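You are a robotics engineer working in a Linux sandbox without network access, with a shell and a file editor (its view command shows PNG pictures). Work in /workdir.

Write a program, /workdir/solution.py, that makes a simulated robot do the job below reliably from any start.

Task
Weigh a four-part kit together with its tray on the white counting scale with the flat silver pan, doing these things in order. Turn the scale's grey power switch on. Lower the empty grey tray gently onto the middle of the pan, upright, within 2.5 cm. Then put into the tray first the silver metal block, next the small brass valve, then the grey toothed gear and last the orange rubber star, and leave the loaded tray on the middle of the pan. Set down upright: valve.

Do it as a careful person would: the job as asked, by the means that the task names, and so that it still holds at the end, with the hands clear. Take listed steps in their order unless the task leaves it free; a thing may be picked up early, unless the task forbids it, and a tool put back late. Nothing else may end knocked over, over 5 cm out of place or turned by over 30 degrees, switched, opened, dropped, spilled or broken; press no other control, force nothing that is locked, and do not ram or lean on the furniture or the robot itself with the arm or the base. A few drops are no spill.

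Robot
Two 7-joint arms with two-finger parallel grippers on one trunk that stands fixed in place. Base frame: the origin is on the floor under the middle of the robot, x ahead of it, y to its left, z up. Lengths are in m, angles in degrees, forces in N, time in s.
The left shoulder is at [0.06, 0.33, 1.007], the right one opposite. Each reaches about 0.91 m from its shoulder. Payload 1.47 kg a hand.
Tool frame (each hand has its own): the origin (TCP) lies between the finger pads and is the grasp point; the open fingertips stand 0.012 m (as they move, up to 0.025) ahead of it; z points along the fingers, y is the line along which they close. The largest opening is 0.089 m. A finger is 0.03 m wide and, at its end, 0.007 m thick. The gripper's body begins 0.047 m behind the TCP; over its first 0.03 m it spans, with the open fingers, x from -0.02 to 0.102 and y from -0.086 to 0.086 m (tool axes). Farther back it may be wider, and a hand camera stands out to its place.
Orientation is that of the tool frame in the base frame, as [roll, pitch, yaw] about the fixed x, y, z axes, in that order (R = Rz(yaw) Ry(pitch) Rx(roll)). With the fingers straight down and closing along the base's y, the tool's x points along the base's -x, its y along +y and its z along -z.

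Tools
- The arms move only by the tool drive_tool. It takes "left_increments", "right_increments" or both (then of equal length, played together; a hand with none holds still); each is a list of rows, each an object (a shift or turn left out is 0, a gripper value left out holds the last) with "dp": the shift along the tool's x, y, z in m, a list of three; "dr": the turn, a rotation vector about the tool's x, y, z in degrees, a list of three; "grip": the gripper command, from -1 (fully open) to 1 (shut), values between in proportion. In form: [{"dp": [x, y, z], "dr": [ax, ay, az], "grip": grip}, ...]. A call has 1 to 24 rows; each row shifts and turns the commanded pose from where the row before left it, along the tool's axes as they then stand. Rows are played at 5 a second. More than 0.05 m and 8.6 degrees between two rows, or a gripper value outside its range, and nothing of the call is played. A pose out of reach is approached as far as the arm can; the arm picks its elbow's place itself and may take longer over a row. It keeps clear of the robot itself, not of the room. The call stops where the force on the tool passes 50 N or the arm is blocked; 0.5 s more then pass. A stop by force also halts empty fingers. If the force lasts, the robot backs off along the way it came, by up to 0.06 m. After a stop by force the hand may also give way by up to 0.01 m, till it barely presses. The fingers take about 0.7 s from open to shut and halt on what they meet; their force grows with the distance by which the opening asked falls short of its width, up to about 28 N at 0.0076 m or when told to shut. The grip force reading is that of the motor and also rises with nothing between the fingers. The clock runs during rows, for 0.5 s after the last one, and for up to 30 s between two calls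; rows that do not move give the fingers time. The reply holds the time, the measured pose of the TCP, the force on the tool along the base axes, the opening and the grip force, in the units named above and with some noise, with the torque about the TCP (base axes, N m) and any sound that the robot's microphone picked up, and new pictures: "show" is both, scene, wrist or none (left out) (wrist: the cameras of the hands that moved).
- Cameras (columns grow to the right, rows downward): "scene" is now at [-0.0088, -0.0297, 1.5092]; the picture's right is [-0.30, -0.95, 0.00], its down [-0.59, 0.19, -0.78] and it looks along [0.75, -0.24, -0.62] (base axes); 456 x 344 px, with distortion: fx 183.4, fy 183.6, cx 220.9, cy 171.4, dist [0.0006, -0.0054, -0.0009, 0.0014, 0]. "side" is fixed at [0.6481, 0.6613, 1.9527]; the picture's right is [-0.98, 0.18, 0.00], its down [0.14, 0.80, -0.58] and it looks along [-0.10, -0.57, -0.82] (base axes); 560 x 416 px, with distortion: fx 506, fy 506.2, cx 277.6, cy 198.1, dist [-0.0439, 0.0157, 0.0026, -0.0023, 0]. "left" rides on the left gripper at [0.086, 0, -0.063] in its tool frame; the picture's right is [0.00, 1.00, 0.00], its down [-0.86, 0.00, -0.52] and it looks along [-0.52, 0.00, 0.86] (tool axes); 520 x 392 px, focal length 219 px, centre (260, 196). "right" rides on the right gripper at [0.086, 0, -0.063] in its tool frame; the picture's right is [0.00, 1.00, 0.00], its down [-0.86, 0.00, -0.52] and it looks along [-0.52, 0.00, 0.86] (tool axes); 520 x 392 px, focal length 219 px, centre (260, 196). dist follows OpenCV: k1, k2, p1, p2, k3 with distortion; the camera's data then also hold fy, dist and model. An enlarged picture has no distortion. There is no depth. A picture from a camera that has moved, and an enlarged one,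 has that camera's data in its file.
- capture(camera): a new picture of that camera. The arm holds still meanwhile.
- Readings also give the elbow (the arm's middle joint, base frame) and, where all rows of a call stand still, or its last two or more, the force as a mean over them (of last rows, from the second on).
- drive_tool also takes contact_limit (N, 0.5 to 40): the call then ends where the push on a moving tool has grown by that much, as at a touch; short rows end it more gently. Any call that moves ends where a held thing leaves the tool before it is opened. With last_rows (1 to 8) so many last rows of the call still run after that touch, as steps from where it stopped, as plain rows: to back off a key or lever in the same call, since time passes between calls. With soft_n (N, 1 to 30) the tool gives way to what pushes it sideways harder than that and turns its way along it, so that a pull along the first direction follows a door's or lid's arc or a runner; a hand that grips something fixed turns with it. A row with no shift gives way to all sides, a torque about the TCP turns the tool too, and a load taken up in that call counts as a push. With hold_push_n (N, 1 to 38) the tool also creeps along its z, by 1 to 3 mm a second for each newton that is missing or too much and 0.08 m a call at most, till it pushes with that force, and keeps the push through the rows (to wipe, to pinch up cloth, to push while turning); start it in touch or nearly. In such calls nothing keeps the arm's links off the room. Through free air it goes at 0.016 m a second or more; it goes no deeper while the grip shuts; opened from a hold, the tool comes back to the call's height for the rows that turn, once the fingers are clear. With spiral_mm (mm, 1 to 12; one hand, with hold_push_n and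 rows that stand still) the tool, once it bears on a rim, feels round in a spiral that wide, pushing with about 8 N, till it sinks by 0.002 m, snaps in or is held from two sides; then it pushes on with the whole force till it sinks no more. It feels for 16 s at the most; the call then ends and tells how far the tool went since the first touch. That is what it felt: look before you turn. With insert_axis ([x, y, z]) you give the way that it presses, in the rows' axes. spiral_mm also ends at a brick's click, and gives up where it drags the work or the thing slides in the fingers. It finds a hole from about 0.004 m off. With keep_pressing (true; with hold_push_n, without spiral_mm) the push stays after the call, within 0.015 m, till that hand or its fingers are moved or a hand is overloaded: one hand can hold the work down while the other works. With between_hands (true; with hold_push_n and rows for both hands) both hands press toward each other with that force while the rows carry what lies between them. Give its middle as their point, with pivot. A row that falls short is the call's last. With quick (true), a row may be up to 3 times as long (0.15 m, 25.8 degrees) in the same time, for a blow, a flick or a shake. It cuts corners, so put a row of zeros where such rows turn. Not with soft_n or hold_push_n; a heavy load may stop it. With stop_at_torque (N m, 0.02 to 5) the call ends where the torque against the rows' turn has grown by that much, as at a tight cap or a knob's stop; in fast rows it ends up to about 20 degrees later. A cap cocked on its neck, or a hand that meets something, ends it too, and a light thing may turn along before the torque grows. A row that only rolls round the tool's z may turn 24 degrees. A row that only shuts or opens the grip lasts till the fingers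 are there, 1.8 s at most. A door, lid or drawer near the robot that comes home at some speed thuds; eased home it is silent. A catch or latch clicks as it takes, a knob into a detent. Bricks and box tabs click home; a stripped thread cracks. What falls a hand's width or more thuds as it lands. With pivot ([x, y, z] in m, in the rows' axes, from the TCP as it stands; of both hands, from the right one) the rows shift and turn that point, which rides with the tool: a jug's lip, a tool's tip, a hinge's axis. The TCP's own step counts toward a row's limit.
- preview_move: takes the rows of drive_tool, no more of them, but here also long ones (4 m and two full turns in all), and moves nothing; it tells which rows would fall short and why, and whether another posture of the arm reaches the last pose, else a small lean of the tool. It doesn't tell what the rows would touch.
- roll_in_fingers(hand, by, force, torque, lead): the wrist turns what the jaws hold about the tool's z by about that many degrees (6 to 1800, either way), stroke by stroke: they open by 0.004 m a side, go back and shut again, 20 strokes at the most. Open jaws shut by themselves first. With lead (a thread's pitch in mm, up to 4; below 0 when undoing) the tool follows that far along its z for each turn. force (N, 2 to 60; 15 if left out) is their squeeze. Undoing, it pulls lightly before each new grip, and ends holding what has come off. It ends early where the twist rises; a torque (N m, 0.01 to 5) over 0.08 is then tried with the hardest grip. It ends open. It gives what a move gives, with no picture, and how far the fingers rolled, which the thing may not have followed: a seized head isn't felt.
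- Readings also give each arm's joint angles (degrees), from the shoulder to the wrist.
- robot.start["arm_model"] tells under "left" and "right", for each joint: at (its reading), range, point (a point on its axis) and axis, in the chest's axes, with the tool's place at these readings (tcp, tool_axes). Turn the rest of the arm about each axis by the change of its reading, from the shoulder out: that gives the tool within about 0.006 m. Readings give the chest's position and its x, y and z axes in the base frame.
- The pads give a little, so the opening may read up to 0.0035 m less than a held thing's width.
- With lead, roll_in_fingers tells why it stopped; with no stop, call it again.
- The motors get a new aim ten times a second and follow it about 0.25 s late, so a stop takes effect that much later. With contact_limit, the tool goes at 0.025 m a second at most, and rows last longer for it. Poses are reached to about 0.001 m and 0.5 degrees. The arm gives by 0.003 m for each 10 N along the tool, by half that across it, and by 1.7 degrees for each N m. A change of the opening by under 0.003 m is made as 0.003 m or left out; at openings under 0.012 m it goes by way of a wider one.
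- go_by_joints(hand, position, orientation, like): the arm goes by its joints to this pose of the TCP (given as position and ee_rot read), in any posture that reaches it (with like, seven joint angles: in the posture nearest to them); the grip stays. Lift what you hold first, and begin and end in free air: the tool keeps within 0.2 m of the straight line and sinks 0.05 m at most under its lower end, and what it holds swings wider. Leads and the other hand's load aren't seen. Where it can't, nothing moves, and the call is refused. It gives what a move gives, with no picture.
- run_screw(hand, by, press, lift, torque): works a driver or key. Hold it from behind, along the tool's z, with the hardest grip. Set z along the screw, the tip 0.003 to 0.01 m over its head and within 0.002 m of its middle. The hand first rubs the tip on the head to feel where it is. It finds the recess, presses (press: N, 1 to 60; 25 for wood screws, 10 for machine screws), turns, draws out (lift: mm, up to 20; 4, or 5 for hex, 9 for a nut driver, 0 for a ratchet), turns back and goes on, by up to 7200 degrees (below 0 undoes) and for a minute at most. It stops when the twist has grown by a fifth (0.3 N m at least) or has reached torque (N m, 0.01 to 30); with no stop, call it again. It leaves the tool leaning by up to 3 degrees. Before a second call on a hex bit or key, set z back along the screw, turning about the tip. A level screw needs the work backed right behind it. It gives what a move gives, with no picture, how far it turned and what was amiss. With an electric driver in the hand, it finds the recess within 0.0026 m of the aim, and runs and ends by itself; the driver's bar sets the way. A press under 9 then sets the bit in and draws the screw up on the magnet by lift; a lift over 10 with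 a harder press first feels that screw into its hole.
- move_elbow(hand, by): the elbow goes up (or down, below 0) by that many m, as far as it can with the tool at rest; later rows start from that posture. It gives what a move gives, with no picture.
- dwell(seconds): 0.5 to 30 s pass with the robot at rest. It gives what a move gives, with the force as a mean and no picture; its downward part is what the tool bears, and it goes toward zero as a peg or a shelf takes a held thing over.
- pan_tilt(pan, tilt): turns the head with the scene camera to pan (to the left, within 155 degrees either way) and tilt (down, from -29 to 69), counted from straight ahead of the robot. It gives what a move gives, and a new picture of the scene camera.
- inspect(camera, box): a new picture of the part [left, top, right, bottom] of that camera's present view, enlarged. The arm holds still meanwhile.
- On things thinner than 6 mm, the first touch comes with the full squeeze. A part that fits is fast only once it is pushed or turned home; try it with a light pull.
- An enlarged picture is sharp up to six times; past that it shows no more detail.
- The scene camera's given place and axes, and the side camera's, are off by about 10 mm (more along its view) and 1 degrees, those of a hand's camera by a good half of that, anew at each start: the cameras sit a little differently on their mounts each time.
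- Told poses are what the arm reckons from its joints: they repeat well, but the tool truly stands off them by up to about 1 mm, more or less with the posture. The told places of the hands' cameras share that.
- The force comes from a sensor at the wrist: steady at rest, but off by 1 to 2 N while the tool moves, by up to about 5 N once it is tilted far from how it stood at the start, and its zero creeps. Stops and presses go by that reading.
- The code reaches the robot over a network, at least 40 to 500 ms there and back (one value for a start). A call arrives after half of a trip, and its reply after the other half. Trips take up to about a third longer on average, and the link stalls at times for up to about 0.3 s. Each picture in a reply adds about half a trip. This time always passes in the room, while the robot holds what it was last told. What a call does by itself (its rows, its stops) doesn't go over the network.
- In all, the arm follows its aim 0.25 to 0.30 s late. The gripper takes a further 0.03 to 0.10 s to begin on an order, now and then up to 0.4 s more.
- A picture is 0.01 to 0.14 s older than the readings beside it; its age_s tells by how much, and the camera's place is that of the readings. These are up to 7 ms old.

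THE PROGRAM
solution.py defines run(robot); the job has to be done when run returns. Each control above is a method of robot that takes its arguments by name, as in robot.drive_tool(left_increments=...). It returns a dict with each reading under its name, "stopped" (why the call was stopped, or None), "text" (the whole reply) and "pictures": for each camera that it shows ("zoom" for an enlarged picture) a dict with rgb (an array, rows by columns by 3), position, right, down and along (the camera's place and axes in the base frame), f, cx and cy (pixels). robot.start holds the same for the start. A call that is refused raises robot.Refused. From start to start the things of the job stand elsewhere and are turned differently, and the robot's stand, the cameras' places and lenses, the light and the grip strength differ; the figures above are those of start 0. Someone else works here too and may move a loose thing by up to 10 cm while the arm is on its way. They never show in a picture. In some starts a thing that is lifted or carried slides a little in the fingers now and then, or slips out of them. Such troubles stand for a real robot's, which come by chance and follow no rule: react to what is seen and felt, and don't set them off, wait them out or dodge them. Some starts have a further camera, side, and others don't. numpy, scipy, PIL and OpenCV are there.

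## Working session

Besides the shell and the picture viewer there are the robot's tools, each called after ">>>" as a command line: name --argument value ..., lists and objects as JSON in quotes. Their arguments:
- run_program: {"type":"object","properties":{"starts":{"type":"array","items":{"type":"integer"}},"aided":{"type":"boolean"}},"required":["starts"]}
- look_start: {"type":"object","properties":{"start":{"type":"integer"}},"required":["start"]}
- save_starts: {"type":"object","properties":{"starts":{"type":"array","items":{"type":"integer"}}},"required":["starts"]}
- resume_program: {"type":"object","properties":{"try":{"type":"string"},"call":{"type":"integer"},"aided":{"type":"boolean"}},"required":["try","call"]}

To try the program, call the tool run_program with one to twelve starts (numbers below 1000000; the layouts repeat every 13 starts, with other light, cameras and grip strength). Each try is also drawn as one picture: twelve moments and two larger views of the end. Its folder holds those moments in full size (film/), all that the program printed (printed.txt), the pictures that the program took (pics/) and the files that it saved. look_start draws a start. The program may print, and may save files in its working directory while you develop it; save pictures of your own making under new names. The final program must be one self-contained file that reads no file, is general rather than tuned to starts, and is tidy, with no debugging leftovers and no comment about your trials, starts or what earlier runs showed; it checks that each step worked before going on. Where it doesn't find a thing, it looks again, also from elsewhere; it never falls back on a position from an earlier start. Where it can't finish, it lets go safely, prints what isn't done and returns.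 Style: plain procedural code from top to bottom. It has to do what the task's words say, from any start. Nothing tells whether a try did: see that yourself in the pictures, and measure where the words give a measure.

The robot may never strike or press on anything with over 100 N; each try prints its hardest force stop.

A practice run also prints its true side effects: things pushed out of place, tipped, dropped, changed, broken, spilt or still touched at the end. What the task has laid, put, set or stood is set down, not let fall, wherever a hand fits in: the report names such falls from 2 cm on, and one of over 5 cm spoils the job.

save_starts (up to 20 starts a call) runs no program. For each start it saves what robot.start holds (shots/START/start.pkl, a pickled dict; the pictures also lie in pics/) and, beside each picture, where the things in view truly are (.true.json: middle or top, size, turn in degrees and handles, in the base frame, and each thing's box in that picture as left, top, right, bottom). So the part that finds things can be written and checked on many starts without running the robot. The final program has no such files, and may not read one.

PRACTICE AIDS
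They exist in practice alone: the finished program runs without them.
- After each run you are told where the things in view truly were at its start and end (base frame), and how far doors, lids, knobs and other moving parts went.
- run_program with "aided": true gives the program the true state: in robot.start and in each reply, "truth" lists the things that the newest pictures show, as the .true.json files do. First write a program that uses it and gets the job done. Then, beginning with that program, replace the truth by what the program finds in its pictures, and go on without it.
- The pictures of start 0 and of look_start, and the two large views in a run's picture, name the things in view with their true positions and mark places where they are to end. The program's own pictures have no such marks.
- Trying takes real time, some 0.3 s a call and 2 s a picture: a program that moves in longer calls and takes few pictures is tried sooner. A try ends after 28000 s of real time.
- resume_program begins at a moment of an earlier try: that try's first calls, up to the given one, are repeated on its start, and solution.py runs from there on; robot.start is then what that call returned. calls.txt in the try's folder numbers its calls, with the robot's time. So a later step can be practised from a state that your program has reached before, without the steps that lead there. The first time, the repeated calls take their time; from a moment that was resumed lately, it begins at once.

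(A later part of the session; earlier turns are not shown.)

```bash
cd /workdir && cat src/7_pick.py src/8_job.py; cat dev_log.py
```

```text
# ---------------------------------------------------------------- picking and putting

def holds(hand, grip):
    return (now[hand + "_finger_force"] > 5 and 0.6 * grip.width < opening_of(hand) < grip.width + 0.01
            and "left the tool" not in str(now.get("stopped")))


def withdraw(robot, hand, opening):
    """Lets go, lifts the hand straight up and then opens it wide."""
    set_fingers(robot, hand, opening)
    shift(robot, hand, 0.045 * UP, 0.015)
    drive(robot, hand, straightened(climb(hand, pose(hand))))
    set_fingers(robot, hand, WIDEST)


def lower_until_touch(robot, hand):
    shift(robot, hand, (BENCH + 0.02 - pose(hand)[0][2]) * UP, 0.005, contact_limit=4)


def approach(robot, name, aside):
    """Brings a hand over the thing, following it if it has been moved. Returns the plan or None."""
    for _ in range(5):
        find_missing(robot)
        plan, way = choose_plan(robot, name, aside)
        if plan is None:
            return None
        before = world[name]
        set_fingers(robot, plan.hand, plan.opening)
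        if drive(robot, plan.hand, way) or not locate(name, [photograph(robot, plan.hand)], before.at):
            withdraw(robot, plan.hand, plan.opening)
            search(robot, name, before.at)
            continue
        seen, repeat = world[name], SHAPES[before.shape]["repeat"]
        turned = 0 if plan.grip.yaws == ANY_YAW else (seen.yaw - before.yaw + repeat / 2) % repeat - repeat / 2
        if seen.shape == before.shape and np.linalg.norm(seen.at - before.at) < 0.004 and abs(turned) < 5:
            spin, (at, axes) = turn("z", turned), plan.pick
            return plan._replace(pick=(seen.at + spin @ (at - before.at), spin @ axes))
    raise Trouble("the hand does not get over the " + name)


def pick_up(robot, name, plan):
    """Goes down round the thing and grips it, if it is still there."""
    hand, (at, axes) = plan.hand, plan.pick
    drive(robot, hand, [(np.r_[at[:2], min(pose(hand)[0][2], at[2] + HOVER)], axes)], 0.02)
    drive(robot, hand, [plan.pick], 0.005, contact_limit=5)
    if pose(hand)[0][2] < at[2] + 0.004 and is_there(world[name], photograph(robot, hand)):
        set_fingers(robot, hand, 0)
        return holds(hand, plan.grip)
    return False


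def carry(robot, name, plan):
    """Takes what is held to the plan's goal and lowers it until it is felt to stand. False if it
    slips out, meets something, or the tray that it should go into has been moved."""
    hand, (at, axes) = plan.hand, plan.put
    if name == "tray" and tray_is_on_pan():
        return not drive(robot, hand, [plan.put], 0.004)
    shift(robot, hand, 0.01 * UP, 0.005)
    way = holds(hand, plan.grip) and carrying_way(name, plan, pose(hand))
    if not way or drive(robot, hand, way, 0.025, 6.0):
        return False
    if is_in_tray(plan.goal) and not is_there(world["tray"], photograph(robot, hand)):
        return False
    if not holds(hand, plan.grip) or drive(robot, hand, [(at + 0.014 * UP, axes)], 0.005, contact_limit=6):
        return False
    for limit in (3, 6):
        if holds(hand, plan.grip) and pose(hand)[0][2] > at[2] + 0.003:
            drive(robot, hand, [(at - 0.006 * UP, axes)], 0.002, contact_limit=limit)
    return holds(hand, plan.grip)


def transfer(robot, name, aside=False):
    """One try at taking a thing to its goal, or aside. Ends with "set down", "again" or "no way"."""
    plan = approach(robot, name, aside)
    if plan is None:
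        return "no way"
    hand = plan.hand
    if not pick_up(robot, name, plan):
        print("the", name, "is no longer where it was")
        withdraw(robot, hand, plan.opening)
        search(robot, name, world[name].at)
        return "again"
    if carry(robot, name, plan):
        withdraw(robot, hand, plan.grip.width + LET_GO)
        world[name], foot = plan.goal, plan.goal.at
        view = look_at(robot, hand, foot, foot + 0.25 * UP, heading(foot - SHOULDER[hand]))
        if not (view and locate(name, [view], foot)):
            search(robot, name, foot)
        return "set down"
    hindered = holds(hand, plan.grip)
    print("the", name, "goes back: its way or its goal has changed" if hindered else "slipped out")
    if hindered and not carry(robot, name, plan._replace(put=plan.pick, goal=world[name])):
        if holds(hand, plan.grip):
            lower_until_touch(robot, hand)
    spot = pose(hand)[0]
    withdraw(robot, hand, plan.grip.width + LET_GO)
    search(robot, name, np.r_[spot[:2], ground(name, spot[None])])
    if hindered:
        look_round(robot, plan.goal.at)
    return "again"


def clear_round(robot, point, spare=None):
    """Moves aside the part that lies nearest to a point. False if none is near or it can't be done."""
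    gaps = {name: distance_to(point, [world[name]]) for name in KIT if name != spare and not is_placed(name)}
    nearest = min(gaps, key=gaps.get, default=None)
    return gaps.get(nearest, 1) < 0.15 and transfer(robot, nearest, aside=True) != "no way"


# ---------------------------------------------------------------- the switch

def switch_pose(angle, stance, back=0.0):
    """The tool on the switch's blade, which is gripped like a part that stands on the panel."""
    scale, (yaw, lean) = world["scale"], stance
    panel = turn("z", scale.yaw) @ turn("x", angle) @ turn("y", -90)
    offset = turn("z", yaw) @ hold_offset(BLADE, lean) + back * UP
    return on(scale, SWITCH) + panel @ offset, panel @ tool_axes(yaw, lean)


def switch_plans():
    """Ways to turn the switch that keep clear of everything, as (cost, hand, stance), best first."""
    plans, points = [], hand_points(SWITCH_OPENING)
    for hand, (rank, stance) in itertools.product(HANDS, enumerate(SWITCH_STANCES)):
        poses = [switch_pose(angle, stance, back) for angle in range(OFF, ON + 11, 10) for back in (0, 0.025)]
        at, axes = map(np.array, zip(*poses))
        gap = clearance(hand, at, axes, points, others("scale")).min()
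        cost = rank + crowding(gap - 0.003, 0.02) + (abs(twist(hand, at, axes)).max() / 150) ** 4
        if np.isfinite(cost):
            plans.append((cost, hand, stance))
    return sorted(plans)


def turn_switch(robot):
    """Grips the blade and turns it to its stop. False if no hand has a way to do that."""
    for _, hand, stance in switch_plans():
        make_way_for(robot, hand)
        ready = [switch_pose(angle, stance, 0.025) for angle in (ON, ON / 2, 0, OFF / 2, OFF)]
        arc = [switch_pose(angle, stance) for angle in range(OFF, ON + 11, 5)]
        way = way_to(hand, ready[2])
        if way and playable(robot, hand, way + ready[3:] + arc[1::3] + ready[:3]):
            break
    else:
        return False
    set_fingers(robot, hand, SWITCH_OPENING)
    if not drive(robot, hand, way + ready[3:]):
        drive(robot, hand, arc[:1], 0.005, contact_limit=5)
        set_fingers(robot, hand, 0)
        if holds(hand, BLADE) and not drive(robot, hand, arc[1:-4]):
            drive(robot, hand, arc[-4:], swing=1.5, stop_at_torque=0.3)
        set_fingers(robot, hand, SWITCH_OPENING)
        shift(robot, hand, turn("z", world["scale"].yaw) @ (-0.025, 0, 0), 0.01)
        drive(robot, hand, ready[1:3])
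    withdraw(robot, hand, SWITCH_OPENING)
    return True


def display_is_lit(robot):
    """Looks at the front panel for the red digits of the display."""
    scale = world["scale"]
    target, axes = on(scale, (-0.14, 0.04, 0.05)), 0.001 * turn("z", scale.yaw)
    for hand in sorted(HANDS, key=lambda hand: np.linalg.norm(pose(hand)[0] - target)):
        view = look_at(robot, hand, target, on(scale, (-0.28, 0.05, 0.22)), scale.yaw)
        if view:
            image, seen = flattened(view, on(scale, (-0.142, 0.045, 0.092)), -axes[:, 1], -axes[:, 2], (105, 26))
            red, green = image[seen].astype(float).T[:2]
            if (red > 1.5 * green + 50).sum() > 15:
                return True
    return False


def switch_on(robot):
    for _ in range(6):
        find_missing(robot)
        if not turn_switch(robot):
            if not clear_round(robot, on(world["scale"], SWITCH)):
                raise Trouble("no hand can reach the switch")
        elif display_is_lit(robot):
            return
        else:
            look_round(robot, on(world["scale"], (-0.2, 0.1, 0)))
    raise Trouble("the scale does not come on")


# ---------------------------------------------------------------- the job

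def is_in_tray(place):
    return place.shape != "tray" and (abs(within(world["tray"], place.at)) < (0.09, 0.07, 0.01)).all()


def is_placed(name):
    if name not in world or "tray" not in world:
        return False
    if name == "tray":
        return np.linalg.norm(world[name].at - on(world["scale"], PAN * UP)) < 0.012
    return is_in_tray(world[name]) and world[name].shape != "fallen valve"


def load_scale(robot):
    """Puts the tray on the pan and the parts into it, always doing the first thing that is not yet
    as it should be. A thing that has fallen into its place is taken up and set down properly."""
    set_down = set()
    for _ in range(20):
        find_missing(robot)
        due = [name for name in ("tray",) + KIT if not (name in set_down and is_placed(name))]
        if not due:
            look_round(robot, on(world["scale"], PAN * UP))
            if all(is_placed(name) for name in set_down):
                return
            continue
        name = due[0]
        set_down.discard(name)
        outcome = transfer(robot, name)
        if outcome == "set down" or (outcome == "no way" and is_placed(name)):
            set_down.add(name)
        elif outcome == "no way" and (name == "tray" or transfer(robot, name, aside=True) == "no way"):
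            if not clear_round(robot, world[name].at, spare=name):
                raise Trouble("no hand can take the " + name)
    raise Trouble("too many tries")


def run(robot):
    for state in (now, world, mounts):
        state.clear()
    now.update(robot.start)
    switched_on = False
    try:
        survey(robot)
        switch_on(robot)
        switched_on = True
        load_scale(robot)
        print("Done: the scale is on and the loaded tray is on the middle of its pan.")
    except (Trouble, robot.Refused) as trouble:
        undone = ["switch"] * (not switched_on) + [name for name in ("tray",) + KIT if not is_placed(name)]
        print("Stopped: %s. Not done: %s." % (trouble, ", ".join(undone) or "the last check"))
        for hand in HANDS:
            if now[hand + "_finger_force"] > 5:
                lower_until_touch(robot, hand)
                withdraw(robot, hand, opening_of(hand) + LET_GO)
    for hand in HANDS:
        park(robot, hand)


# ---- dev only: logging against the truth (the truth is not used for control)
import pickle,time,builtins
TRUE={};LOG=[];TILT={}
def print(*a):
    with open('dev.txt','a') as f: builtins.print(*a,file=f)
NAMES={'valve block':'block','poppet valve':'valve','hardened pump gear':'gear','coupling spider':'star','counting tray':'tray'}
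def eat(r):
    for t in r.get('truth') or []:
        n=NAMES.get(t['name'])
        if n and 'centre' in t:
            TRUE[n]=Place(n,np.array(t['centre'][:2]+[t['foot_top_z'][0]]),t['yaw']+{'tray':90,'star':9}.get(n,0));TILT[n]=t['tilt']
        if t['name']=='scale pan' and 'top' in t:
            s=TRUE['scale']=Place('scale',np.array(t['top'][:2]+[.8]),t['yaw']+90)
            TRUE['tester']=Place('tester',on(s,(.04,.66,0)),s.yaw)
def off(p,n=None):
    t=TRUE.get(n or p.shape)
    if not t: return str(within(world['scale'],p.at).round(3))+' %.0f'%p.yaw
    rep=SHAPES[p.shape]['repeat'] or 1e-9
    return '%.0f,%.0f,%.0f/%.0f'%(*(1000*(p.at-t.at)),(p.yaw-t.yaw+rep/2)%rep-rep/2)+(' TILT %d'%TILT[n] if TILT.get(n,0)>3 else '')
_ask=ask
def ask(robot,control,**a):
    r=_ask(robot,control,**a)
    if r['pictures']: eat(r)
    h=a.get('hand') or('left' if 'left_increments' in a else 'right')
    if control=='drive_tool' or control=='go_by_joints':
        with open('joints.txt','a') as f: builtins.print(r['clock'],h[0],np.round(r[h+'_position'],3),np.round(r[h+'_ee_rot']).astype(int),np.round(r[h+'_joint angles']).astype(int),np.round(r[h+'_elbow'],2),r[h+'_opening'],r[h+'_finger_force'],r[h+'_ft_force'],file=f)
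    heard=[l for l in r['text'].split('\n') if l.startswith('heard')]
    if r['stopped'] or heard:
        print('   stop',r['clock'],h[0],str(r['stopped']).split('hand):')[-1][:30],heard or '',r[h+'_position'],r[h+'_ft_force'],r[h+'_opening'])
    return r
_as_view=as_view
def as_view(p,c):
    v=_as_view(p,c);LOG.append(dict(view=v,clock=now['clock'],truth={k:tuple(x) for k,x in TRUE.items()},tilt=dict(TILT),world={k:tuple(x) for k,x in world.items()},tool=pose(c) if c in HANDS else None,opening=now.get(c+'_opening')));return v
SCORES=[]
_best_fit=best_fit
def best_fit(shape,views,middle,reach,step,yaws,allowed=None):
    r=_best_fit(shape,views,middle,reach,step,yaws,allowed)
    if allowed: SCORES.append('%.2f'%r.score)
    return r
_locate=locate
def locate(name,views,around,reach=.13):
    SCORES.clear();t=time.time();r=_locate(name,views,around,reach)
    print('   see',now['clock'],name,len(views),' '.join(SCORES),(world[name].shape*(world[name].shape!=name)+' '+off(world[name],name)) if r else 'NOT FOUND','%.0fs'%(time.time()-t));return r
_fit_near=fit_near
def fit_near(p,views,reach):
    r=_fit_near(p,views,reach);print('   near',now['clock'],p.shape,'%.2f'%r.score,'%.0fmm'%(1000*np.linalg.norm(r.place.at-p.at)));return r
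_survey=survey
def survey(robot):
    _survey(robot);print('survey',[n+' '+off(world[n],n) for n in MACHINES])
_choose=choose_plan
def choose_plan(robot,name,aside):
    t=time.time();p,w=_choose(robot,name,aside)
    if p: print(now['clock'],name,p.hand,'cost %.1f open %.3f lean %.0f'%(p.cost,p.opening,np.degrees(np.arcsin(p.pick[1][2,0]))),'twist %.0f %.0f'%(twist(p.hand,*p.pick),twist(p.hand,*p.put)),within(world['scale'],p.goal.at).round(3),'%.1fs'%(time.time()-t))
    else: print(name,'no plan')
    return p,w
_pick=pick_up
def pick_up(robot,name,plan):
    r=_pick(robot,name,plan);print('   grip',r,opening_of(plan.hand),now[plan.hand+'_finger_force'],'put z %.4f'%plan.put[0][2]);return r
_run=run
def run(robot):
    now.update(robot.start);eat(robot.start)
    try:_run(robot)
    finally:
        print('mounts',{k:(v*[1000,1000,1000,57.3,57.3,57.3]).round(1).tolist() for k,v in mounts.items()})
        pickle.dump(dict(log=LOG,mounts=mounts),open('log.pkl','wb'))
def playable(robot, hand, poses):
    rows = rows_through(pose(hand), poses, 2.0, 100.0)
    try: t=robot.preview_move(**{hand + "_increments": rows})["text"]
    except robot.Refused as e: print('   refused',len(rows),e);return False
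    if "fall short" in t: print('   short',hand[0],len(rows),t[t.find('(row'):][:50].replace('\n',' '))
    return "fall short" not in t
```

```bash
cd /workdir && cat runs/014_start7/dev.txt | head -120; echo; grep -n go_by runs/014_start7/calls.txt | head -20
```

```text
   short r 6 (row 5: the arm would meet the robot's body; short
   short r 6 (row 5: the arm would meet the robot's body; short
   short r 6 (row 5: the arm would meet the robot's body; short
   short r 6 (row 5: the arm would meet the robot's body; short
   short r 6 (row 5: the arm would meet the robot's body; short
   short r 6 (row 5: the arm would meet the robot's body; short
   short r 6 (row 5: the arm would meet the robot's body; short
   short r 6 (row 5: the arm would meet the robot's body; short
   short r 6 (row 5: the arm would meet the robot's body; short
   short r 6 (row 5: the arm would meet the robot's body; short
   short r 6 (row 5: the arm would meet the robot's body; short
   short r 6 (row 5: the arm would meet the robot's body; short
   near 76.9 scale 1.50 7mm
   near 76.9 tester 1.47 8mm
   see 76.9 tray 9 1.25  -0,-0,0/0 4s
   see 76.9 silencer 9 1.61  [0.131 0.262 0.   ] 0 22s
   see 76.9 block 9 1.30  -0,-1,0/-0 21s
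   see 76.9 valve 9 1.50  0,0,0/-0 1s
   see 76.9 gear 9 2.21  0,0,0/3 4s
   see 76.9 star 9 1.82  0,-1,0/0 4s
survey ['scale -1,-0,0/0', 'tester -1,0,0/0']
   short r 18 (row 14: joint 4, 7 at its end (1 is at the should
   short l 18 (row 14: the arm would meet the other arm; short b
   short r 18 (row 14: joint 4, 7 at its end (1 is at the should
   short l 18 (row 13: the arm would meet the other arm; short b
   short r 18 (row 14: joint 4, 7 at its end (1 is at the should
   short l 18 (row 14: the arm would meet the other arm; short b
   short l 18 (row 14: the arm would meet the other arm; short b
   short r 18 (row 14: the arm would meet the robot's body; shor
115.1 valve left cost 14.1 open 0.044 lean 24 twist 49 11 [-0.1   0.31  0.  ] 1.0s
   see 126.4 valve 1 1.30  1,0,0/-0 0s
   near 132.5 valve 0.62 1mm
   grip True 0.0311 27.9 put z 0.8445
   stop 149.6 l  the force on the tool changed  [0.3684, 0.0659, 0.8442] [-0.5, -0.2, 0.1] 0.0311
   see 159.4 valve 1 1.84  1,-0,0/-0 0s
   short l 18 (row 16: the arm would meet the other arm; short b
   short r 18 (row 15: the arm would meet the robot's body; shor
   stop 189.0 l  the torque grew by the amount ['heard: click'] [0.3026, -0.1539, 0.8476] [-1.1, 1.2, -3.9] 0.0115
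   short l 6 (row 6: the arm would meet the other arm; short by
   short l 6 (row 6: the arm would meet the other arm; short by
   short l 6 (row 6: the arm would meet the other arm; short by
   short l 6 (row 6: the arm would meet the other arm; short by
   stop 221.9 l  the force on the tool passed   [0.3594, 0.467, 1.1495] [-3.5, 1.0, -1.0] 0.0885
221.9 tray right cost 2.0 open 0.028 lean 0 twist -44 2 [0.    0.    0.126] 22.2s
   see 227.8 tray 1 1.86  -1,-0,0/0 1s
   near 235.2 tray 0.32 7mm
   grip False 0.0277 0.1 put z 0.9596
the tray is no longer where it was
   see 261.7 tray 3 1.96  0,-1,0/-0 3s
261.7 tray right cost 2.0 open 0.028 lean 0 twist 44 81 [0.    0.    0.126] 5.8s
   see 270.5 tray 1 1.74  -0,-2,0/-0 1s
   near 277.9 tray 0.30 4mm
   grip True 0.0039 25.9 put z 0.9596
   stop 296.2 r  the force on the tool changed  [0.5574, -0.2506, 0.9598] [0.7, 0.4, -1.1] 0.0039
   see 307.5 tray 1 1.54  27,-22,0/0 1s
307.5 tray right cost 1.7 open 0.028 lean 0 twist 5 3 [0.    0.    0.126] 1.9s
   see 313.6 tray 1 1.42  0,-4,0/0 1s
313.6 tray right cost 1.7 open 0.028 lean 0 twist 3 3 [0.    0.    0.126] 3.0s
   see 318.9 tray 1 1.59  1,-3,0/0 1s
   near 326.1 tray 0.31 3mm
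   grip True 0.0039 25.2 put z 0.9596
   see 339.2 tray 1 1.62  0,-0,0/-0 1s
339.2 block right cost 14.0 open 0.062 lean 32 twist -6 -5 [ 0.028 -0.04   0.13 ] 3.3s
   see 347.1 block 1 1.50  1,1,0/-1 0s
   near 353.6 block 0.76 0mm
   grip True 0.0501 27.9 put z 0.9661
   near 365.0 tray 0.87 1mm
   stop 372.1 r  the force on the tool changed  [0.4952, -0.2902, 0.966] [0.6, 1.2, -2.0] 0.0501
   see 380.9 block 1 1.39  0,-0,0/0 0s
380.9 valve right cost 1.9 open 0.056 lean 0 twist 2 -14 [0.043 0.044 0.13 ] 4.1s
   see 389.5 valve 1 1.52  1,0,0/-0 0s
   near 395.9 valve 1.12 2mm
   grip True 0.0316 28.2 put z 0.9705
   near 406.6 tray 0.88 3mm
   stop 413.5 r  the force on the tool changed  [0.5222, -0.2055, 0.9711] [0.5, 0.5, -1.5] 0.0316
   see 422.9 valve 1 1.67  -1,-1,0/-0 0s
422.9 gear right cost 4.8 open 0.083 lean -16 twist 44 -30 [-0.033  0.031  0.13 ] 3.3s
   see 430.8 gear 1 1.62  1,-1,0/3 0s
   near 436.8 gear 0.78 5mm
   grip True 0.058 27.7 put z 0.9568
   near 448.5 tray 0.62 2mm
   stop 455.4 r  the force on the tool changed  [0.4475, -0.2191, 0.9565] [0.3, 0.5, -1.9] 0.058
   see 465.3 gear 1 1.37  0,-1,1/3 0s
465.3 star right cost 4.9 open 0.065 lean 0 twist 52 1 [-0.04  -0.049  0.13 ] 4.1s
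   see 473.7 star 1 1.85  1,1,0/0 0s
   near 480.1 star 1.85 1mm
   grip True 0.0389 27.8 put z 0.9563
   near 491.8 tray 0.57 6mm
the star goes back: its way or its goal has changed
   stop 507.7 r  the force on the tool changed  [0.3717, 0.1406, 0.8265] [0.5, 0.8, 0.8] 0.0389
   see 538.6 star 3 1.95  1,-0,0/0 1s
   see 560.1 tray 3 1.62  -0,-1,1/-0 2s
   see 560.1 block 3 1.44  -1,-1,1/1 1s
   see 560.1 gear 3 2.04  0,-1,1/3 0s
560.1 star right cost 4.8 open 0.065 lean 0 twist 52 1 [-0.041 -0.049  0.13 ] 7.2s
   see 573.1 star 1 1.92  1,0,0/0 0s
   near 579.3 star 1.95 1mm
   grip True 0.0389 27.1 put z 0.9563
   near 591.5 tray 0.59 3mm
   stop 598.5 r  the force on the tool changed  [0.4384, -0.2997, 0.9563] [0.2, 0.3, 0.6] 0.0389
   see 607.8 star 1 1.93  0,-0,1/-0 0s
   see 620.2 tray 3 1.64  -0,-0,1/-0 2s
   see 620.2 block 3 1.54  -0,-0,1/0 1s
   see 620.2 valve 3 1.48  0,-2,1/-0 0s
   see 620.2 gear 3 1.97  1,-0,1/3 0s
   see 620.2 star 3 1.88  0,0,1/-0 0s
Done: the scale is on and the loaded tray is on the middle of its pan.
mounts {'left': [-0.4, -1.1, -10.7, 0.2, -0.6, -0.3], 'right': [7.8, -7.8, 1.6, -0.3, -0.2, 0.7]}

30:30 47.8 s go_by_joints
34:34 54.7 s go_by_joints
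38:38 60.5 s go_by_joints
42:42 66.3 s go_by_joints
50:50 115.1 s go_by_joints
108:108 221.9 s go_by_joints
122:122 251.1 s go_by_joints
258:258 523.0 s go_by_joints
262:262 528.9 s go_by_joints
266:266 534.0 s go_by_joints
272:272 548.5 s go_by_joints
314:314 629.2 s go_by_joints
```

```bash
cd /workdir && awk '{print}' runs/014_start7/joints.txt | cut -c1-130 | head -120; cat vt.py
```

```text
8.3 l [0.262 0.446 1.186] [180   0  -7] [ -3 -42 -13 114  -9 108 -23] [-0.1   0.33  1.26] 0.0888 0.0 [0.5, -0.2, 0.0]
10.8 l [0.25  0.55  1.188] [180   0  30] [-15 -34 -20 108 -11 104  -5] [-0.06  0.32  1.28] 0.0888 0.2 [0.3, 0.2, -0.2]
16.6 r [ 0.393 -0.544  1.087] [-180  -29   -9] [-23 -37 -13 139   6  52 -30] [-0.07 -0.29  1.27] 0.0888 0.0 [-0.1, 0.8, 0.2]
18.2 r [ 0.392 -0.55   1.083] [180 -30  -1] [-21 -36 -17 138   9  52 -40] [-0.07 -0.3   1.27] 0.0888 0.1 [0.1, 0.8, 0.3]
23.8 r [ 0.31  -0.457  1.083] [-180  -10 -101] [-55 -46  23 134   8  85  63] [-0.02 -0.17  1.24] 0.0888 0.0 [-0.1, 0.7, 0.4]
33.6 r [ 0.319 -0.223  1.05 ] [-179  -27   63] [ 19 -57 -10 152  14  68 -54] [-0.14 -0.41  1.21] 0.0888 0.0 [0.5, -0.2, 0.0]
36.0 r [ 0.32  -0.172  1.043] [180 -30  99] [ 37 -43 -21 144  16  71 -83] [-0.06 -0.44  1.25] 0.0888 0.1 [0.4, 0.4, 0.5]
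40.7 r [ 0.416 -0.025  1.051] [-180  -30   19] [  4 -26  36 134   7  40  18] [-0.03 -0.31  1.29] 0.0888 0.0 [0.4, 0.1, 0.3]
46.0 r [ 0.248 -0.55   1.186] [180   0 -30] [-14 -34 -20 108 -12 104  -4] [-0.07 -0.32  1.28] 0.0888 0.1 [0.0, 0.5, 0.7]
47.8 r [ 0.25  -0.55   1.187] [-180    0  -30] [ 31 -51 -36 105 -31 116  22] [-0.1  -0.46  1.22] 0.0888 0.1 [0.5, 0.3, 0.2]
53.3 l [0.208 0.313 1.026] [180 -40  -1] [ 101 -112   10  167  -37  123   74] [0.1  0.62 0.94] 0.0888 0.0 [-0.2, 0.0, 0.0]
54.7 r [ 0.25  -0.55   1.187] [180   0 -30] [ 28 -49 -36 106 -29 114  20] [-0.1  -0.45  1.23] 0.0888 0.0 [0.1, 0.4, 0.3]
59.0 l [0.271 0.09  1.032] [-180  -30   79] [ 69 -13  -6 120 -19  97 145] [0.06 0.34 1.3 ] 0.0888 0.1 [0.1, 0.9, -0.3]
60.5 r [ 0.25  -0.55   1.188] [180   0 -30] [ 24 -48 -35 106 -28 113  17] [-0.1  -0.44  1.24] 0.0888 0.1 [0.2, 0.6, 0.2]
64.8 l [0.479 0.048 1.042] [-180  -20   -1] [ 70  -8 -29 118 -20  55  48] [0.08 0.34 1.3 ] 0.0888 0.0 [-0.1, 0.0, -0.1]
66.3 r [ 0.25  -0.55   1.188] [180   0 -30] [ 21 -46 -34 106 -26 112  15] [-0.1  -0.42  1.24] 0.0888 0.1 [0.3, 0.6, 0.4]
71.4 l [0.41  0.062 1.053] [-180  -10 -102] [ 92 -19 -52 116  -6  71 -58] [0.1  0.39 1.3 ] 0.0888 0.0 [0.1, 0.1, -0.1]
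76.9 l [ 0.2   -0.077  0.997] [-180  -40   -1] [ 54 -13  33 131 -38  62 104] [0.02 0.33 1.3 ] 0.0888 0.0 [-0.4, -0.5, -0.1]
112.1 l [0.248 0.55  1.187] [-180    0   30] [ 56 -65 -34 102 -42 130  40] [-0.06  0.55  1.17] 0.0888 0.1 [0.2, 0.5, 0.1]
115.1 l [0.25  0.55  1.187] [-180    0   30] [-47 -31  -1 108  -1 102 -18] [-0.01  0.26  1.29] 0.0888 0.0 [0.0, 0.2, -0.1]
119.6 l [0.25  0.55  1.187] [-180    0   30] [-47 -31  -1 108  -1 102 -18] [-0.01  0.26  1.29] 0.0437 0.0 [0.0, 0.2, -0.1]
125.2 l [ 0.299 -0.206  0.92 ] [-180  -24  -17] [-45 -44 105 109  33  45  33] [-0.06  0.14  1.21] 0.0437 0.0 [0.2, 0.3, -0.1]
126.4 l [ 0.299 -0.206  0.92 ] [180 -24 -17] [-45 -44 105 109  33  45  33] [-0.06  0.14  1.21] 0.0437 0.1 [-0.1, 0.0, -0.2]
128.3 l [ 0.298 -0.206  0.919] [180 -24 -17] [-45 -44 105 109  33  45  33] [-0.06  0.14  1.21] 0.0437 0.0 [-0.2, -0.2, -0.3]
132.5 l [ 0.299 -0.206  0.844] [180 -24 -17] [-50 -48 114 112  40  36  31] [-0.05  0.12  1.18] 0.0437 0.1 [0.0, 0.1, 0.1]
134.6 l [ 0.299 -0.206  0.844] [-180  -24  -17] [-50 -48 114 112  40  37  31] [-0.05  0.12  1.19] 0.0311 27.9 [0.3, -0.3, -0.1]
136.4 l [ 0.299 -0.206  0.854] [180 -24 -17] [-50 -48 113 112  39  38  31] [-0.05  0.12  1.19] 0.0311 27.6 [0.0, -0.1, -2.0]
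142.0 l [0.368 0.066 0.92 ] [-180  -24  -30] [  0 -30  46 155  34  26 -12] [-0.06  0.29  1.28] 0.0311 28.0 [-0.2, -0.2, -1.8]
143.2 l [0.368 0.066 0.92 ] [-180  -24  -30] [  0 -30  46 155  34  27 -12] [-0.06  0.29  1.28] 0.0311 28.0 [-0.4, -0.2, -1.9]
147.0 l [0.368 0.066 0.858] [-180  -24  -30] [ -5 -17  54 158  32  10 -10] [0.01 0.28 1.3 ] 0.0311 27.9 [0.0, -0.2, -1.7]
149.6 l [0.368 0.066 0.844] [-180  -24  -30] [ -8 -14  58 159  29   6  -8] [0.02 0.28 1.3 ] 0.0311 27.7 [-0.5, -0.2, 0.1]
151.0 l [0.368 0.066 0.844] [-180  -24  -30] [ -8 -14  58 159  29   6  -8] [0.02 0.28 1.3 ] 0.0417 0.0 [-0.1, -0.2, 0.0]
153.0 l [0.368 0.066 0.889] [180 -24 -30] [ -1 -24  49 157  33  19 -11] [-0.03  0.29  1.29] 0.0417 0.1 [0.1, -0.1, -0.1]
154.8 l [0.368 0.067 1.02 ] [180 -24 -30] [  0 -40  37 144  28  48 -10] [-0.09  0.3   1.26] 0.0417 0.1 [-0.2, 0.2, -0.2]
156.4 l [0.368 0.067 1.021] [180 -24 -30] [  0 -40  37 144  28  48 -10] [-0.09  0.3   1.26] 0.0888 0.0 [-0.1, -0.2, -0.3]
159.4 l [0.334 0.097 0.962] [180 -20 -40] [  8 -42  31 156  32  45 -23] [-0.1   0.33  1.25] 0.0888 0.2 [-0.1, 0.0, -0.1]
164.5 l [0.252 0.55  1.188] [-180    0   30] [-28 -32 -12 108  -7 103 -10] [-0.04  0.29  1.28] 0.0888 0.0 [0.2, 0.0, -0.6]
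166.8 l [0.252 0.549 1.188] [-180    0   30] [-28 -32 -12 108  -7 103 -10] [-0.04  0.29  1.28] 0.0277 0.0 [0.3, 0.0, -0.6]
172.6 l [ 0.274 -0.024  1.052] [-179   19 -142] [ 26 -13  38 115 -10  79 -77] [0.02 0.31 1.3 ] 0.0277 0.1 [0.0, -0.1, 0.1]
176.8 l [ 0.278 -0.142  0.852] [-132   16 -163] [  18   14   44  134 -148   16   32] [0.15 0.26 1.28] 0.0277 0.0 [-0.4, -0.2, -0.3
179.0 l [ 0.303 -0.142  0.848] [-133   16 -163] [  17   16   43  131 -150   15   31] [0.16 0.26 1.28] 0.0277 0.1 [-0.6, -0.4, -0.1
180.7 l [ 0.303 -0.141  0.848] [-133   16 -163] [  17   16   43  131 -150   15   31] [0.16 0.26 1.28] 0.012 28.1 [-0.5, 1.1, -0.1]
185.1 l [ 0.303 -0.151  0.85 ] [143  18 167] [ 56  45  29  80 -46  95 -93] [0.17 0.12 1.18] 0.012 27.2 [-0.3, 2.8, -6.3]
189.0 l [ 0.303 -0.154  0.848] [128  15 162] [  66   59   24   58  -49  113 -102] [0.15 0.07 1.12] 0.0115 28.3 [-1.1, 1.2, -3.9]
190.4 l [ 0.303 -0.154  0.848] [128  15 162] [  66   59   24   58  -49  113 -102] [0.15 0.07 1.12] 0.0277 0.0 [0.2, 0.1, -0.5]
192.7 l [ 0.277 -0.154  0.848] [128  15 162] [ 58  64  47  59 -63 122 -94] [0.18 0.07 1.1 ] 0.0277 0.0 [0.2, 0.4, -0.2]
195.4 l [ 0.277 -0.147  0.851] [180  23 180] [ 12  36  69 117 -66  65 -64] [0.23 0.24 1.23] 0.0277 0.0 [0.0, -0.3, -0.1]
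196.6 l [ 0.277 -0.147  0.851] [180  23 180] [ 12  37  69 117 -66  65 -64] [0.23 0.24 1.23] 0.0277 0.0 [-0.1, -0.1, 0.0]
198.6 l [ 0.278 -0.147  0.897] [ 180   23 -180] [  8  33  76 115 -61  68 -69] [0.22 0.26 1.24] 0.0277 0.1 [-0.1, 0.1, -0.3]
200.4 l [ 0.278 -0.146  1.02 ] [ 180   23 -180] [  0  26  89 105 -50  79 -80] [0.19 0.28 1.27] 0.0277 0.1 [-0.1, -0.1, -0.1]
202.0 l [ 0.277 -0.146  1.02 ] [ 180   23 -180] [  0  26  89 105 -50  79 -80] [0.19 0.28 1.27] 0.0885 0.0 [-0.1, -0.1, -0.1]
209.2 l [ 0.22  -0.172  1.021] [-178  -66  -29] [-62   5 153 132 -86  57 120] [0.07 0.3  1.3 ] 0.0885 0.0 [-0.5, -0.9, -0.2]
211.2 l [ 0.217 -0.172  0.918] [180 -70 -20] [-59 -14 151 130 -87  58 140] [0.02 0.22 1.28] 0.0885 0.0 [-0.4, -0.5, 0.0]
217.9 l [0.249 0.549 1.188] [-180    0   30] [-93  80 159  97 -50 153  66] [0.06 0.61 1.11] 0.0885 0.1 [0.3, 0.0, 0.0]
219.1 l [0.249 0.549 1.188] [-180    0   30] [-93  80 159  97 -50 153  66] [0.06 0.61 1.11] 0.0885 0.1 [0.2, 0.0, 0.0]
221.9 l [0.359 0.467 1.15 ] [-133   32   20] [-92  14 105  99 -45 132  10] [0.11 0.39 1.3 ] 0.0885 0.0 [-3.5, 1.0, -1.0]
224.6 r [ 0.249 -0.55   1.186] [180   0 -30] [ 21 -46 -35 107 -26 112  15] [-0.1  -0.42  1.24] 0.0277 0.0 [0.5, 0.5, 0.1]
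227.8 r [ 0.284 -0.562  0.983] [180   0 -90] [  3 -40 -40 141 -26  74  68] [-0.1  -0.37  1.26] 0.0277 0.0 [0.7, 0.6, 0.2]
230.8 r [ 0.281 -0.561  0.909] [180   0 -90] [  3 -37 -46 150 -30  61  68] [-0.08 -0.37  1.26] 0.0277 0.1 [0.2, 0.5, -0.3]
235.2 r [ 0.282 -0.561  0.834] [-180    0  -90] [  7 -25 -56 156 -31  43  67] [-0.03 -0.39  1.28] 0.0277 0.1 [0.2, 0.3, 0.1]
236.9 r [ 0.282 -0.561  0.834] [-180    0  -90] [  7 -25 -56 156 -31  43  67] [-0.03 -0.39  1.28] 0.0277 0.0 [0.3, 0.4, -0.2]
238.9 r [ 0.281 -0.561  0.879] [180   0 -90] [  3 -33 -49 153 -30  54  68] [-0.07 -0.38  1.27] 0.0277 0.0 [0.4, 0.7, -0.1]
240.9 r [ 0.281 -0.561  1.02 ] [180   0 -90] [  3 -42 -37 136 -24  80  68] [-0.1  -0.37  1.25] 0.0277 0.0 [0.0, 0.4, -0.1]
242.7 r [ 0.281 -0.561  1.02 ] [180   0 -90] [  3 -42 -37 136 -24  80  68] [-0.1  -0.37  1.25] 0.0888 0.0 [0.2, 0.7, -0.4]
243.9 r [ 0.281 -0.561  1.02 ] [180   0 -90] [  3 -42 -37 136 -24  80  68] [-0.1  -0.37  1.25] 0.0888 0.0 [0.2, 0.7, -0.2]
247.2 l [0.25  0.549 1.188] [180   0  30] [-130   62  145  103  -39  127   36] [-0.07  0.53  1.18] 0.0885 0.0 [0.0, 0.0, 0.0]
251.1 l [0.25  0.55  1.187] [180   0  30] [-47 -31  -1 108   0 102 -18] [-0.01  0.25  1.29] 0.0885 0.1 [0.0, -0.1, -0.2]
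254.6 r [ 0.332 -0.527  1.001] [-180  -20  -36] [ 12 -58 -38 152 -43  64  35] [-0.15 -0.41  1.2 ] 0.0888 0.0 [0.4, 0.6, 0.0]
257.8 r [ 0.331 -0.416  0.986] [180 -40 -56] [  7 -62   0 169 -42  60  80] [-0.17 -0.36  1.19] 0.0888 0.0 [0.1, 0.9, 0.5]
261.7 r [ 0.244 -0.566  0.984] [-180  -50  -16] [ -20 -104  -66  173  -57   58  -13] [-0.23 -0.27  0.96] 0.0888 0.2 [0.2, 0.5, 0.0
267.3 r [ 0.245 -0.566  0.984] [-180  -50  -16] [ -20 -104  -66  173  -57   58  -13] [-0.23 -0.27  0.96] 0.0277 0.1 [0.1, 0.4, 0.2
270.5 r [ 0.381 -0.64   0.984] [-180    0    0] [ 46 -36 -75 118 -36  76 -15] [-0.02 -0.48  1.25] 0.0277 0.1 [0.3, 0.6, 0.2]
273.6 r [ 0.38  -0.641  0.908] [180   0   0] [ 51 -37 -85 125 -42  66 -13] [-0.01 -0.5   1.24] 0.0277 0.1 [0.5, 0.7, 0.2]
277.9 r [ 0.381 -0.641  0.834] [-180    0    0] [ 59 -39 -99 129 -48  56 -10] [ 0.01 -0.52  1.23] 0.0277 0.1 [0.2, 0.5, 0.1]
279.9 r [ 0.381 -0.642  0.834] [-180    0    0] [ 59 -39 -99 128 -48  56 -10] [ 0.01 -0.52  1.23] 0.0039 25.9 [0.6, 1.0, -0.1]
281.7 r [ 0.38  -0.642  0.843] [180   0   0] [ 58 -38 -97 129 -47  57 -10] [ 0.01 -0.51  1.23] 0.0039 26.3 [0.6, 0.5, -2.1]
287.5 r [ 0.522 -0.329  1.033] [180   0  72] [ 91 -28 -76 109 -28  80 -50] [ 0.11 -0.46  1.27] 0.0039 26.2 [0.6, 0.8, -1.7]
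289.7 r [ 0.557 -0.251  1.036] [180   0  90] [117 -29 -91  99 -29  82 -60] [ 0.17 -0.43  1.26] 0.0039 26.2 [0.3, 0.4, -2.1]
293.5 r [ 0.557 -0.25   0.973] [180   0  90] [117 -31 -94 107 -33  73 -57] [ 0.18 -0.44  1.26] 0.0039 26.1 [0.6, 0.4, -2.0]
296.2 r [ 0.557 -0.251  0.96 ] [-180    0   90] [119 -32 -96 108 -34  72 -57] [ 0.18 -0.45  1.25] 0.0039 26.3 [0.7, 0.4, -1.1]
298.1 r [ 0.557 -0.25   0.96 ] [-180    0   90] [119 -32 -96 108 -34  72 -57] [ 0.18 -0.45  1.25] 0.014 0.0 [0.3, 0.3, 0.1]
300.0 r [ 0.557 -0.251  1.004] [-180    0   90] [118 -30 -92 103 -31  78 -59] [ 0.18 -0.44  1.26] 0.014 0.1 [0.7, 0.4, 0.3]
301.4 r [ 0.557 -0.25   1.021] [-180    0   90] [118 -30 -92 100 -30  80 -59] [ 0.17 -0.44  1.26] 0.014 0.1 [0.4, 0.3, 0.0]
303.2 r [ 0.557 -0.25   1.02 ] [-180    0   90] [118 -30 -92 100 -30  80 -59] [ 0.17 -0.44  1.26] 0.0885 0.1 [0.2, 0.3, 0.0]
307.5 r [ 0.421 -0.262  1.087] [-180  -20   11] [ 54 -46 -30 136 -29  68  25] [-0.02 -0.49  1.24] 0.0885 0.0 [0.6, 0.4, 0.4]
311.2 r [ 0.421 -0.262  1.087] [-180  -20   11] [ 54 -46 -30 136 -29  68  25] [-0.02 -0.49  1.24] 0.0283 0.0 [0.4, 0.2, 0.2]
313.6 r [ 0.505 -0.369  1.11 ] [-180    0    0] [ 63 -13 -60 100 -11  87   4] [ 0.08 -0.39  1.3 ] 0.0283 0.2 [0.5, 0.5, 0.0]
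316.5 r [ 0.505 -0.369  1.11 ] [-180    0    0] [ 63 -13 -60 100 -11  87   4] [ 0.08 -0.39  1.3 ] 0.0283 0.0 [0.5, 0.5, 0.0]
318.9 r [ 0.478 -0.352  1.109] [-180    0    0] [ 60 -20 -52 105 -16  88  10] [ 0.06 -0.41  1.29] 0.0283 0.0 [0.4, 0.3, -0.1]
321.9 r [ 0.478 -0.352  1.034] [180   0   0] [ 60 -21 -54 117 -18  76  12] [ 0.06 -0.42  1.29] 0.0283 0.1 [0.8, 0.4, 0.5]
326.1 r [ 0.48  -0.352  0.959] [180   0   0] [ 61 -18 -59 127 -17  64  11] [ 0.07 -0.41  1.3 ] 0.0283 0.1 [0.5, 0.3, 0.3]
328.1 r [ 0.48  -0.352  0.959] [180   0   0] [ 61 -18 -59 127 -17  64  11] [ 0.07 -0.41  1.3 ] 0.0039 25.2 [0.4, 0.3, 0.3]
329.6 r [ 0.48  -0.348  0.96 ] [-180    0    1] [ 61 -18 -59 127 -17  64  10] [ 0.07 -0.41  1.3 ] 0.0039 25.6 [0.7, 1.0, -0.1]
331.0 r [ 0.48  -0.348  0.96 ] [180   0   1] [ 61 -18 -58 128 -17  63  11] [ 0.07 -0.41  1.29] 0.014 0.1 [0.3, 0.2, 0.2]
332.9 r [ 0.48  -0.348  1.005] [-180    0    0] [ 59 -20 -55 121 -17  71  11] [ 0.06 -0.41  1.29] 0.014 0.1 [0.5, 0.8, -0.1]
334.2 r [ 0.48  -0.348  1.02 ] [-180    0    0] [ 59 -20 -54 119 -17  74  11] [ 0.06 -0.41  1.29] 0.014 0.0 [0.4, 0.6, -0.1]
336.4 r [ 0.48  -0.348  1.02 ] [-180    0    0] [ 59 -20 -54 119 -17  74  11] [ 0.06 -0.41  1.29] 0.0888 0.1 [0.4, 0.8, 0.1]
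339.2 r [ 0.421 -0.261  1.087] [180 -20  11] [ 53 -46 -29 136 -29  68  24] [-0.03 -0.49  1.25] 0.0888 0.0 [0.7, 0.3, 0.2]
342.7 r [ 0.421 -0.261  1.087] [180 -20  11] [ 53 -46 -29 136 -29  68  24] [-0.03 -0.49  1.25] 0.0619 0.1 [0.7, 0.5, -0.1]
347.1 r [0.541 0.165 0.912] [-180  -32   40] [ 67  30 -22 102  17  20  -4] [ 0.15 -0.16  1.24] 0.0616 0.0 [0.8, 0.1, 0.4]
349.4 r [0.542 0.166 0.911] [180 -32  39] [ 68  30 -23 101  16  19  -3] [ 0.15 -0.16  1.24] 0.0619 0.0 [0.6, 0.6, 0.1]
353.6 r [0.541 0.166 0.836] [180 -32  40] [ 63  37 -17 103  20  10  -6] [ 0.17 -0.14  1.21] 0.0619 0.1 [0.7, 0.7, 0.0]
355.6 r [0.541 0.166 0.836] [180 -32  40] [ 63  37 -17 103  20  10  -6] [ 0.17 -0.14  1.21] 0.0501 27.9 [0.9, 0.9, -0.1]
357.4 r [0.542 0.166 0.845] [180 -32  40] [ 63  36 -18 103  19  11  -5] [ 0.17 -0.15  1.21] 0.0501 27.4 [0.6, 0.6, -4.1]
363.0 r [ 0.501 -0.223  1.038] [-180  -32    6] [ 56 -32 -37 140 -40  41  38] [ 0.02 -0.45  1.28] 0.0501 27.2 [0.5, 0.7, -4.1]
365.0 r [ 0.494 -0.291  1.042] [-180  -32    0] [ 50 -39 -38 142 -43  44  37] [-0.01 -0.47  1.26] 0.0501 28.2 [0.5, 0.7, -4.1]
369.2 r [ 0.495 -0.291  0.98 ] [-180  -32    0] [ 47 -33 -42 149 -49  31  41] [ 0.   -0.45  1.27] 0.0501 28.3 [0.9, 0.7, -3.9]
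372.1 r [ 0.495 -0.29   0.966] [-180  -32    1] [ 48 -31 -43 150 -51  28  43] [ 0.01 -0.44  1.28] 0.0501 27.8 [0.6, 1.2, -2.0]
373.6 r [ 0.495 -0.29   0.966] [-180  -32    0] [ 48 -31 -43 150 -51  28  42] [ 0.01 -0.44  1.28] 0.0605 0.0 [0.4, 0.6, 0.2]
375.4 r [ 0.495 -0.29   1.011] [-180  -32    0] [ 48 -36 -40 146 -46  38  39] [-0.01 -0.46  1.27] 0.0605 0.0 [0.5, 0.7, 0.3]
376.8 r [ 0.495 -0.29   1.02 ] [-180  -32    0] [ 48 -37 -39 145 -45  39  38] [-0.01 -0.46  1.27] 0.0605 0.0 [-0.2, 0.6, 0.0]
378.2 r [ 0.495 -0.29   1.02 ] [-180  -32    0] [ 48 -37 -39 145 -45  39  38] [-0.01 -0.46  1.27] 0.0885 0.1 [0.4, 0.4, 0.0]
380.9 r [ 0.447 -0.295  1.091] [180 -20   5] [ 54 -43 -34 132 -31  68  26] [-0.02 -0.48  1.25] 0.0885 0.0 [0.4, 0.6, 0.0]
385.1 r [ 0.447 -0.295  1.091] [180 -20   5] [ 54 -43 -34 132 -31  68  26] [-0.02 -0.48  1.25] 0.0563 0.0 [0.3, 0.5, -0.1]
389.5 r [0.38  0.059 0.915] [180   0  53] [ 84  12 -36 114   8  57  -8] [ 0.1  -0.23  1.29] 0.0563 0.0 [0.4, 0.6, 0.4]
391.4 r [0.38  0.06  0.916] [180   0  53] [ 84  12 -36 114   8  57  -8] [ 0.1  -0.23  1.29] 0.0563 0.1 [0.2, 0.4, 0.1]
395.9 r [0.38 0.06 0.84] [-180    0   53] [ 81  19 -32 119  14  46 -12] [ 0.11 -0.2   1.27] 0.0563 0.0 [0.1, 0.8, 0.3]
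398.0 r [0.38  0.061 0.841] [180   0  53] [ 81  19 -32 119  14  46 -12] [ 0.11 -0.2   1.27] 0.0316 28.2 [-0.2, 0.0, 2.6]
399.8 r [0.38 0.06 0.85] [-180    0   53] [ 81  17 -32 119  13  47 -11] [ 0.11 -0.21  1.27] 0.0316 28.0 [0.4, 0.7, -1.5]
405.4 r [ 0.524 -0.206  1.045] [180   0   1] [ 60   0 -45 104   0  76  14] [ 0.11 -0.31  1.3 ] 0.0316 28.3 [0.3, 0.7, -1.8]
# offline vision tests on logs
import pickle,sys,time,numpy as np,glob
import solution as S
LOGS={0:'008_start0',1:'009_start1',2:'009_start2',3:'009_start3',5:'009_start5',**{k:'013_start%d'%k for k in(4,6,7,8,9,10,11,12)}}
def load(d):
    D=pickle.load(open('runs/%s/log.pkl'%LOGS.get(d,d),'rb'));S.mounts.clear();S.mounts.update(D['mounts'])
    for e in D['log']: e['truth']={k:S.Place(*v) for k,v in e['truth'].items()}
    if isinstance(d,int):
        for e in D['log']:
            if 'star' in e['truth']: e['truth']['star']=e['truth']['star']._replace(yaw=e['truth']['star'].yaw+21)
    return D['log']
def survey_views(L):
    out=[e for e in L if e['clock']>0]
    n=next((i for i in range(1,len(out)) if i>=10 or(i>=7 and out[i]['clock']-out[i-1]['clock']>14 and out[i-1]['view']['camera']=='left')),len(out))
    return out[:n],out[n:]
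def err(p,t):
    rep=S.SHAPES[p.shape]['repeat'] or 360
    return '%5.1f %5.1f %4.0f'%(*(1000*(p.at-t.at))[:2],(p.yaw-t.yaw+rep/2)%rep-rep/2 if rep<360 else 0)
```

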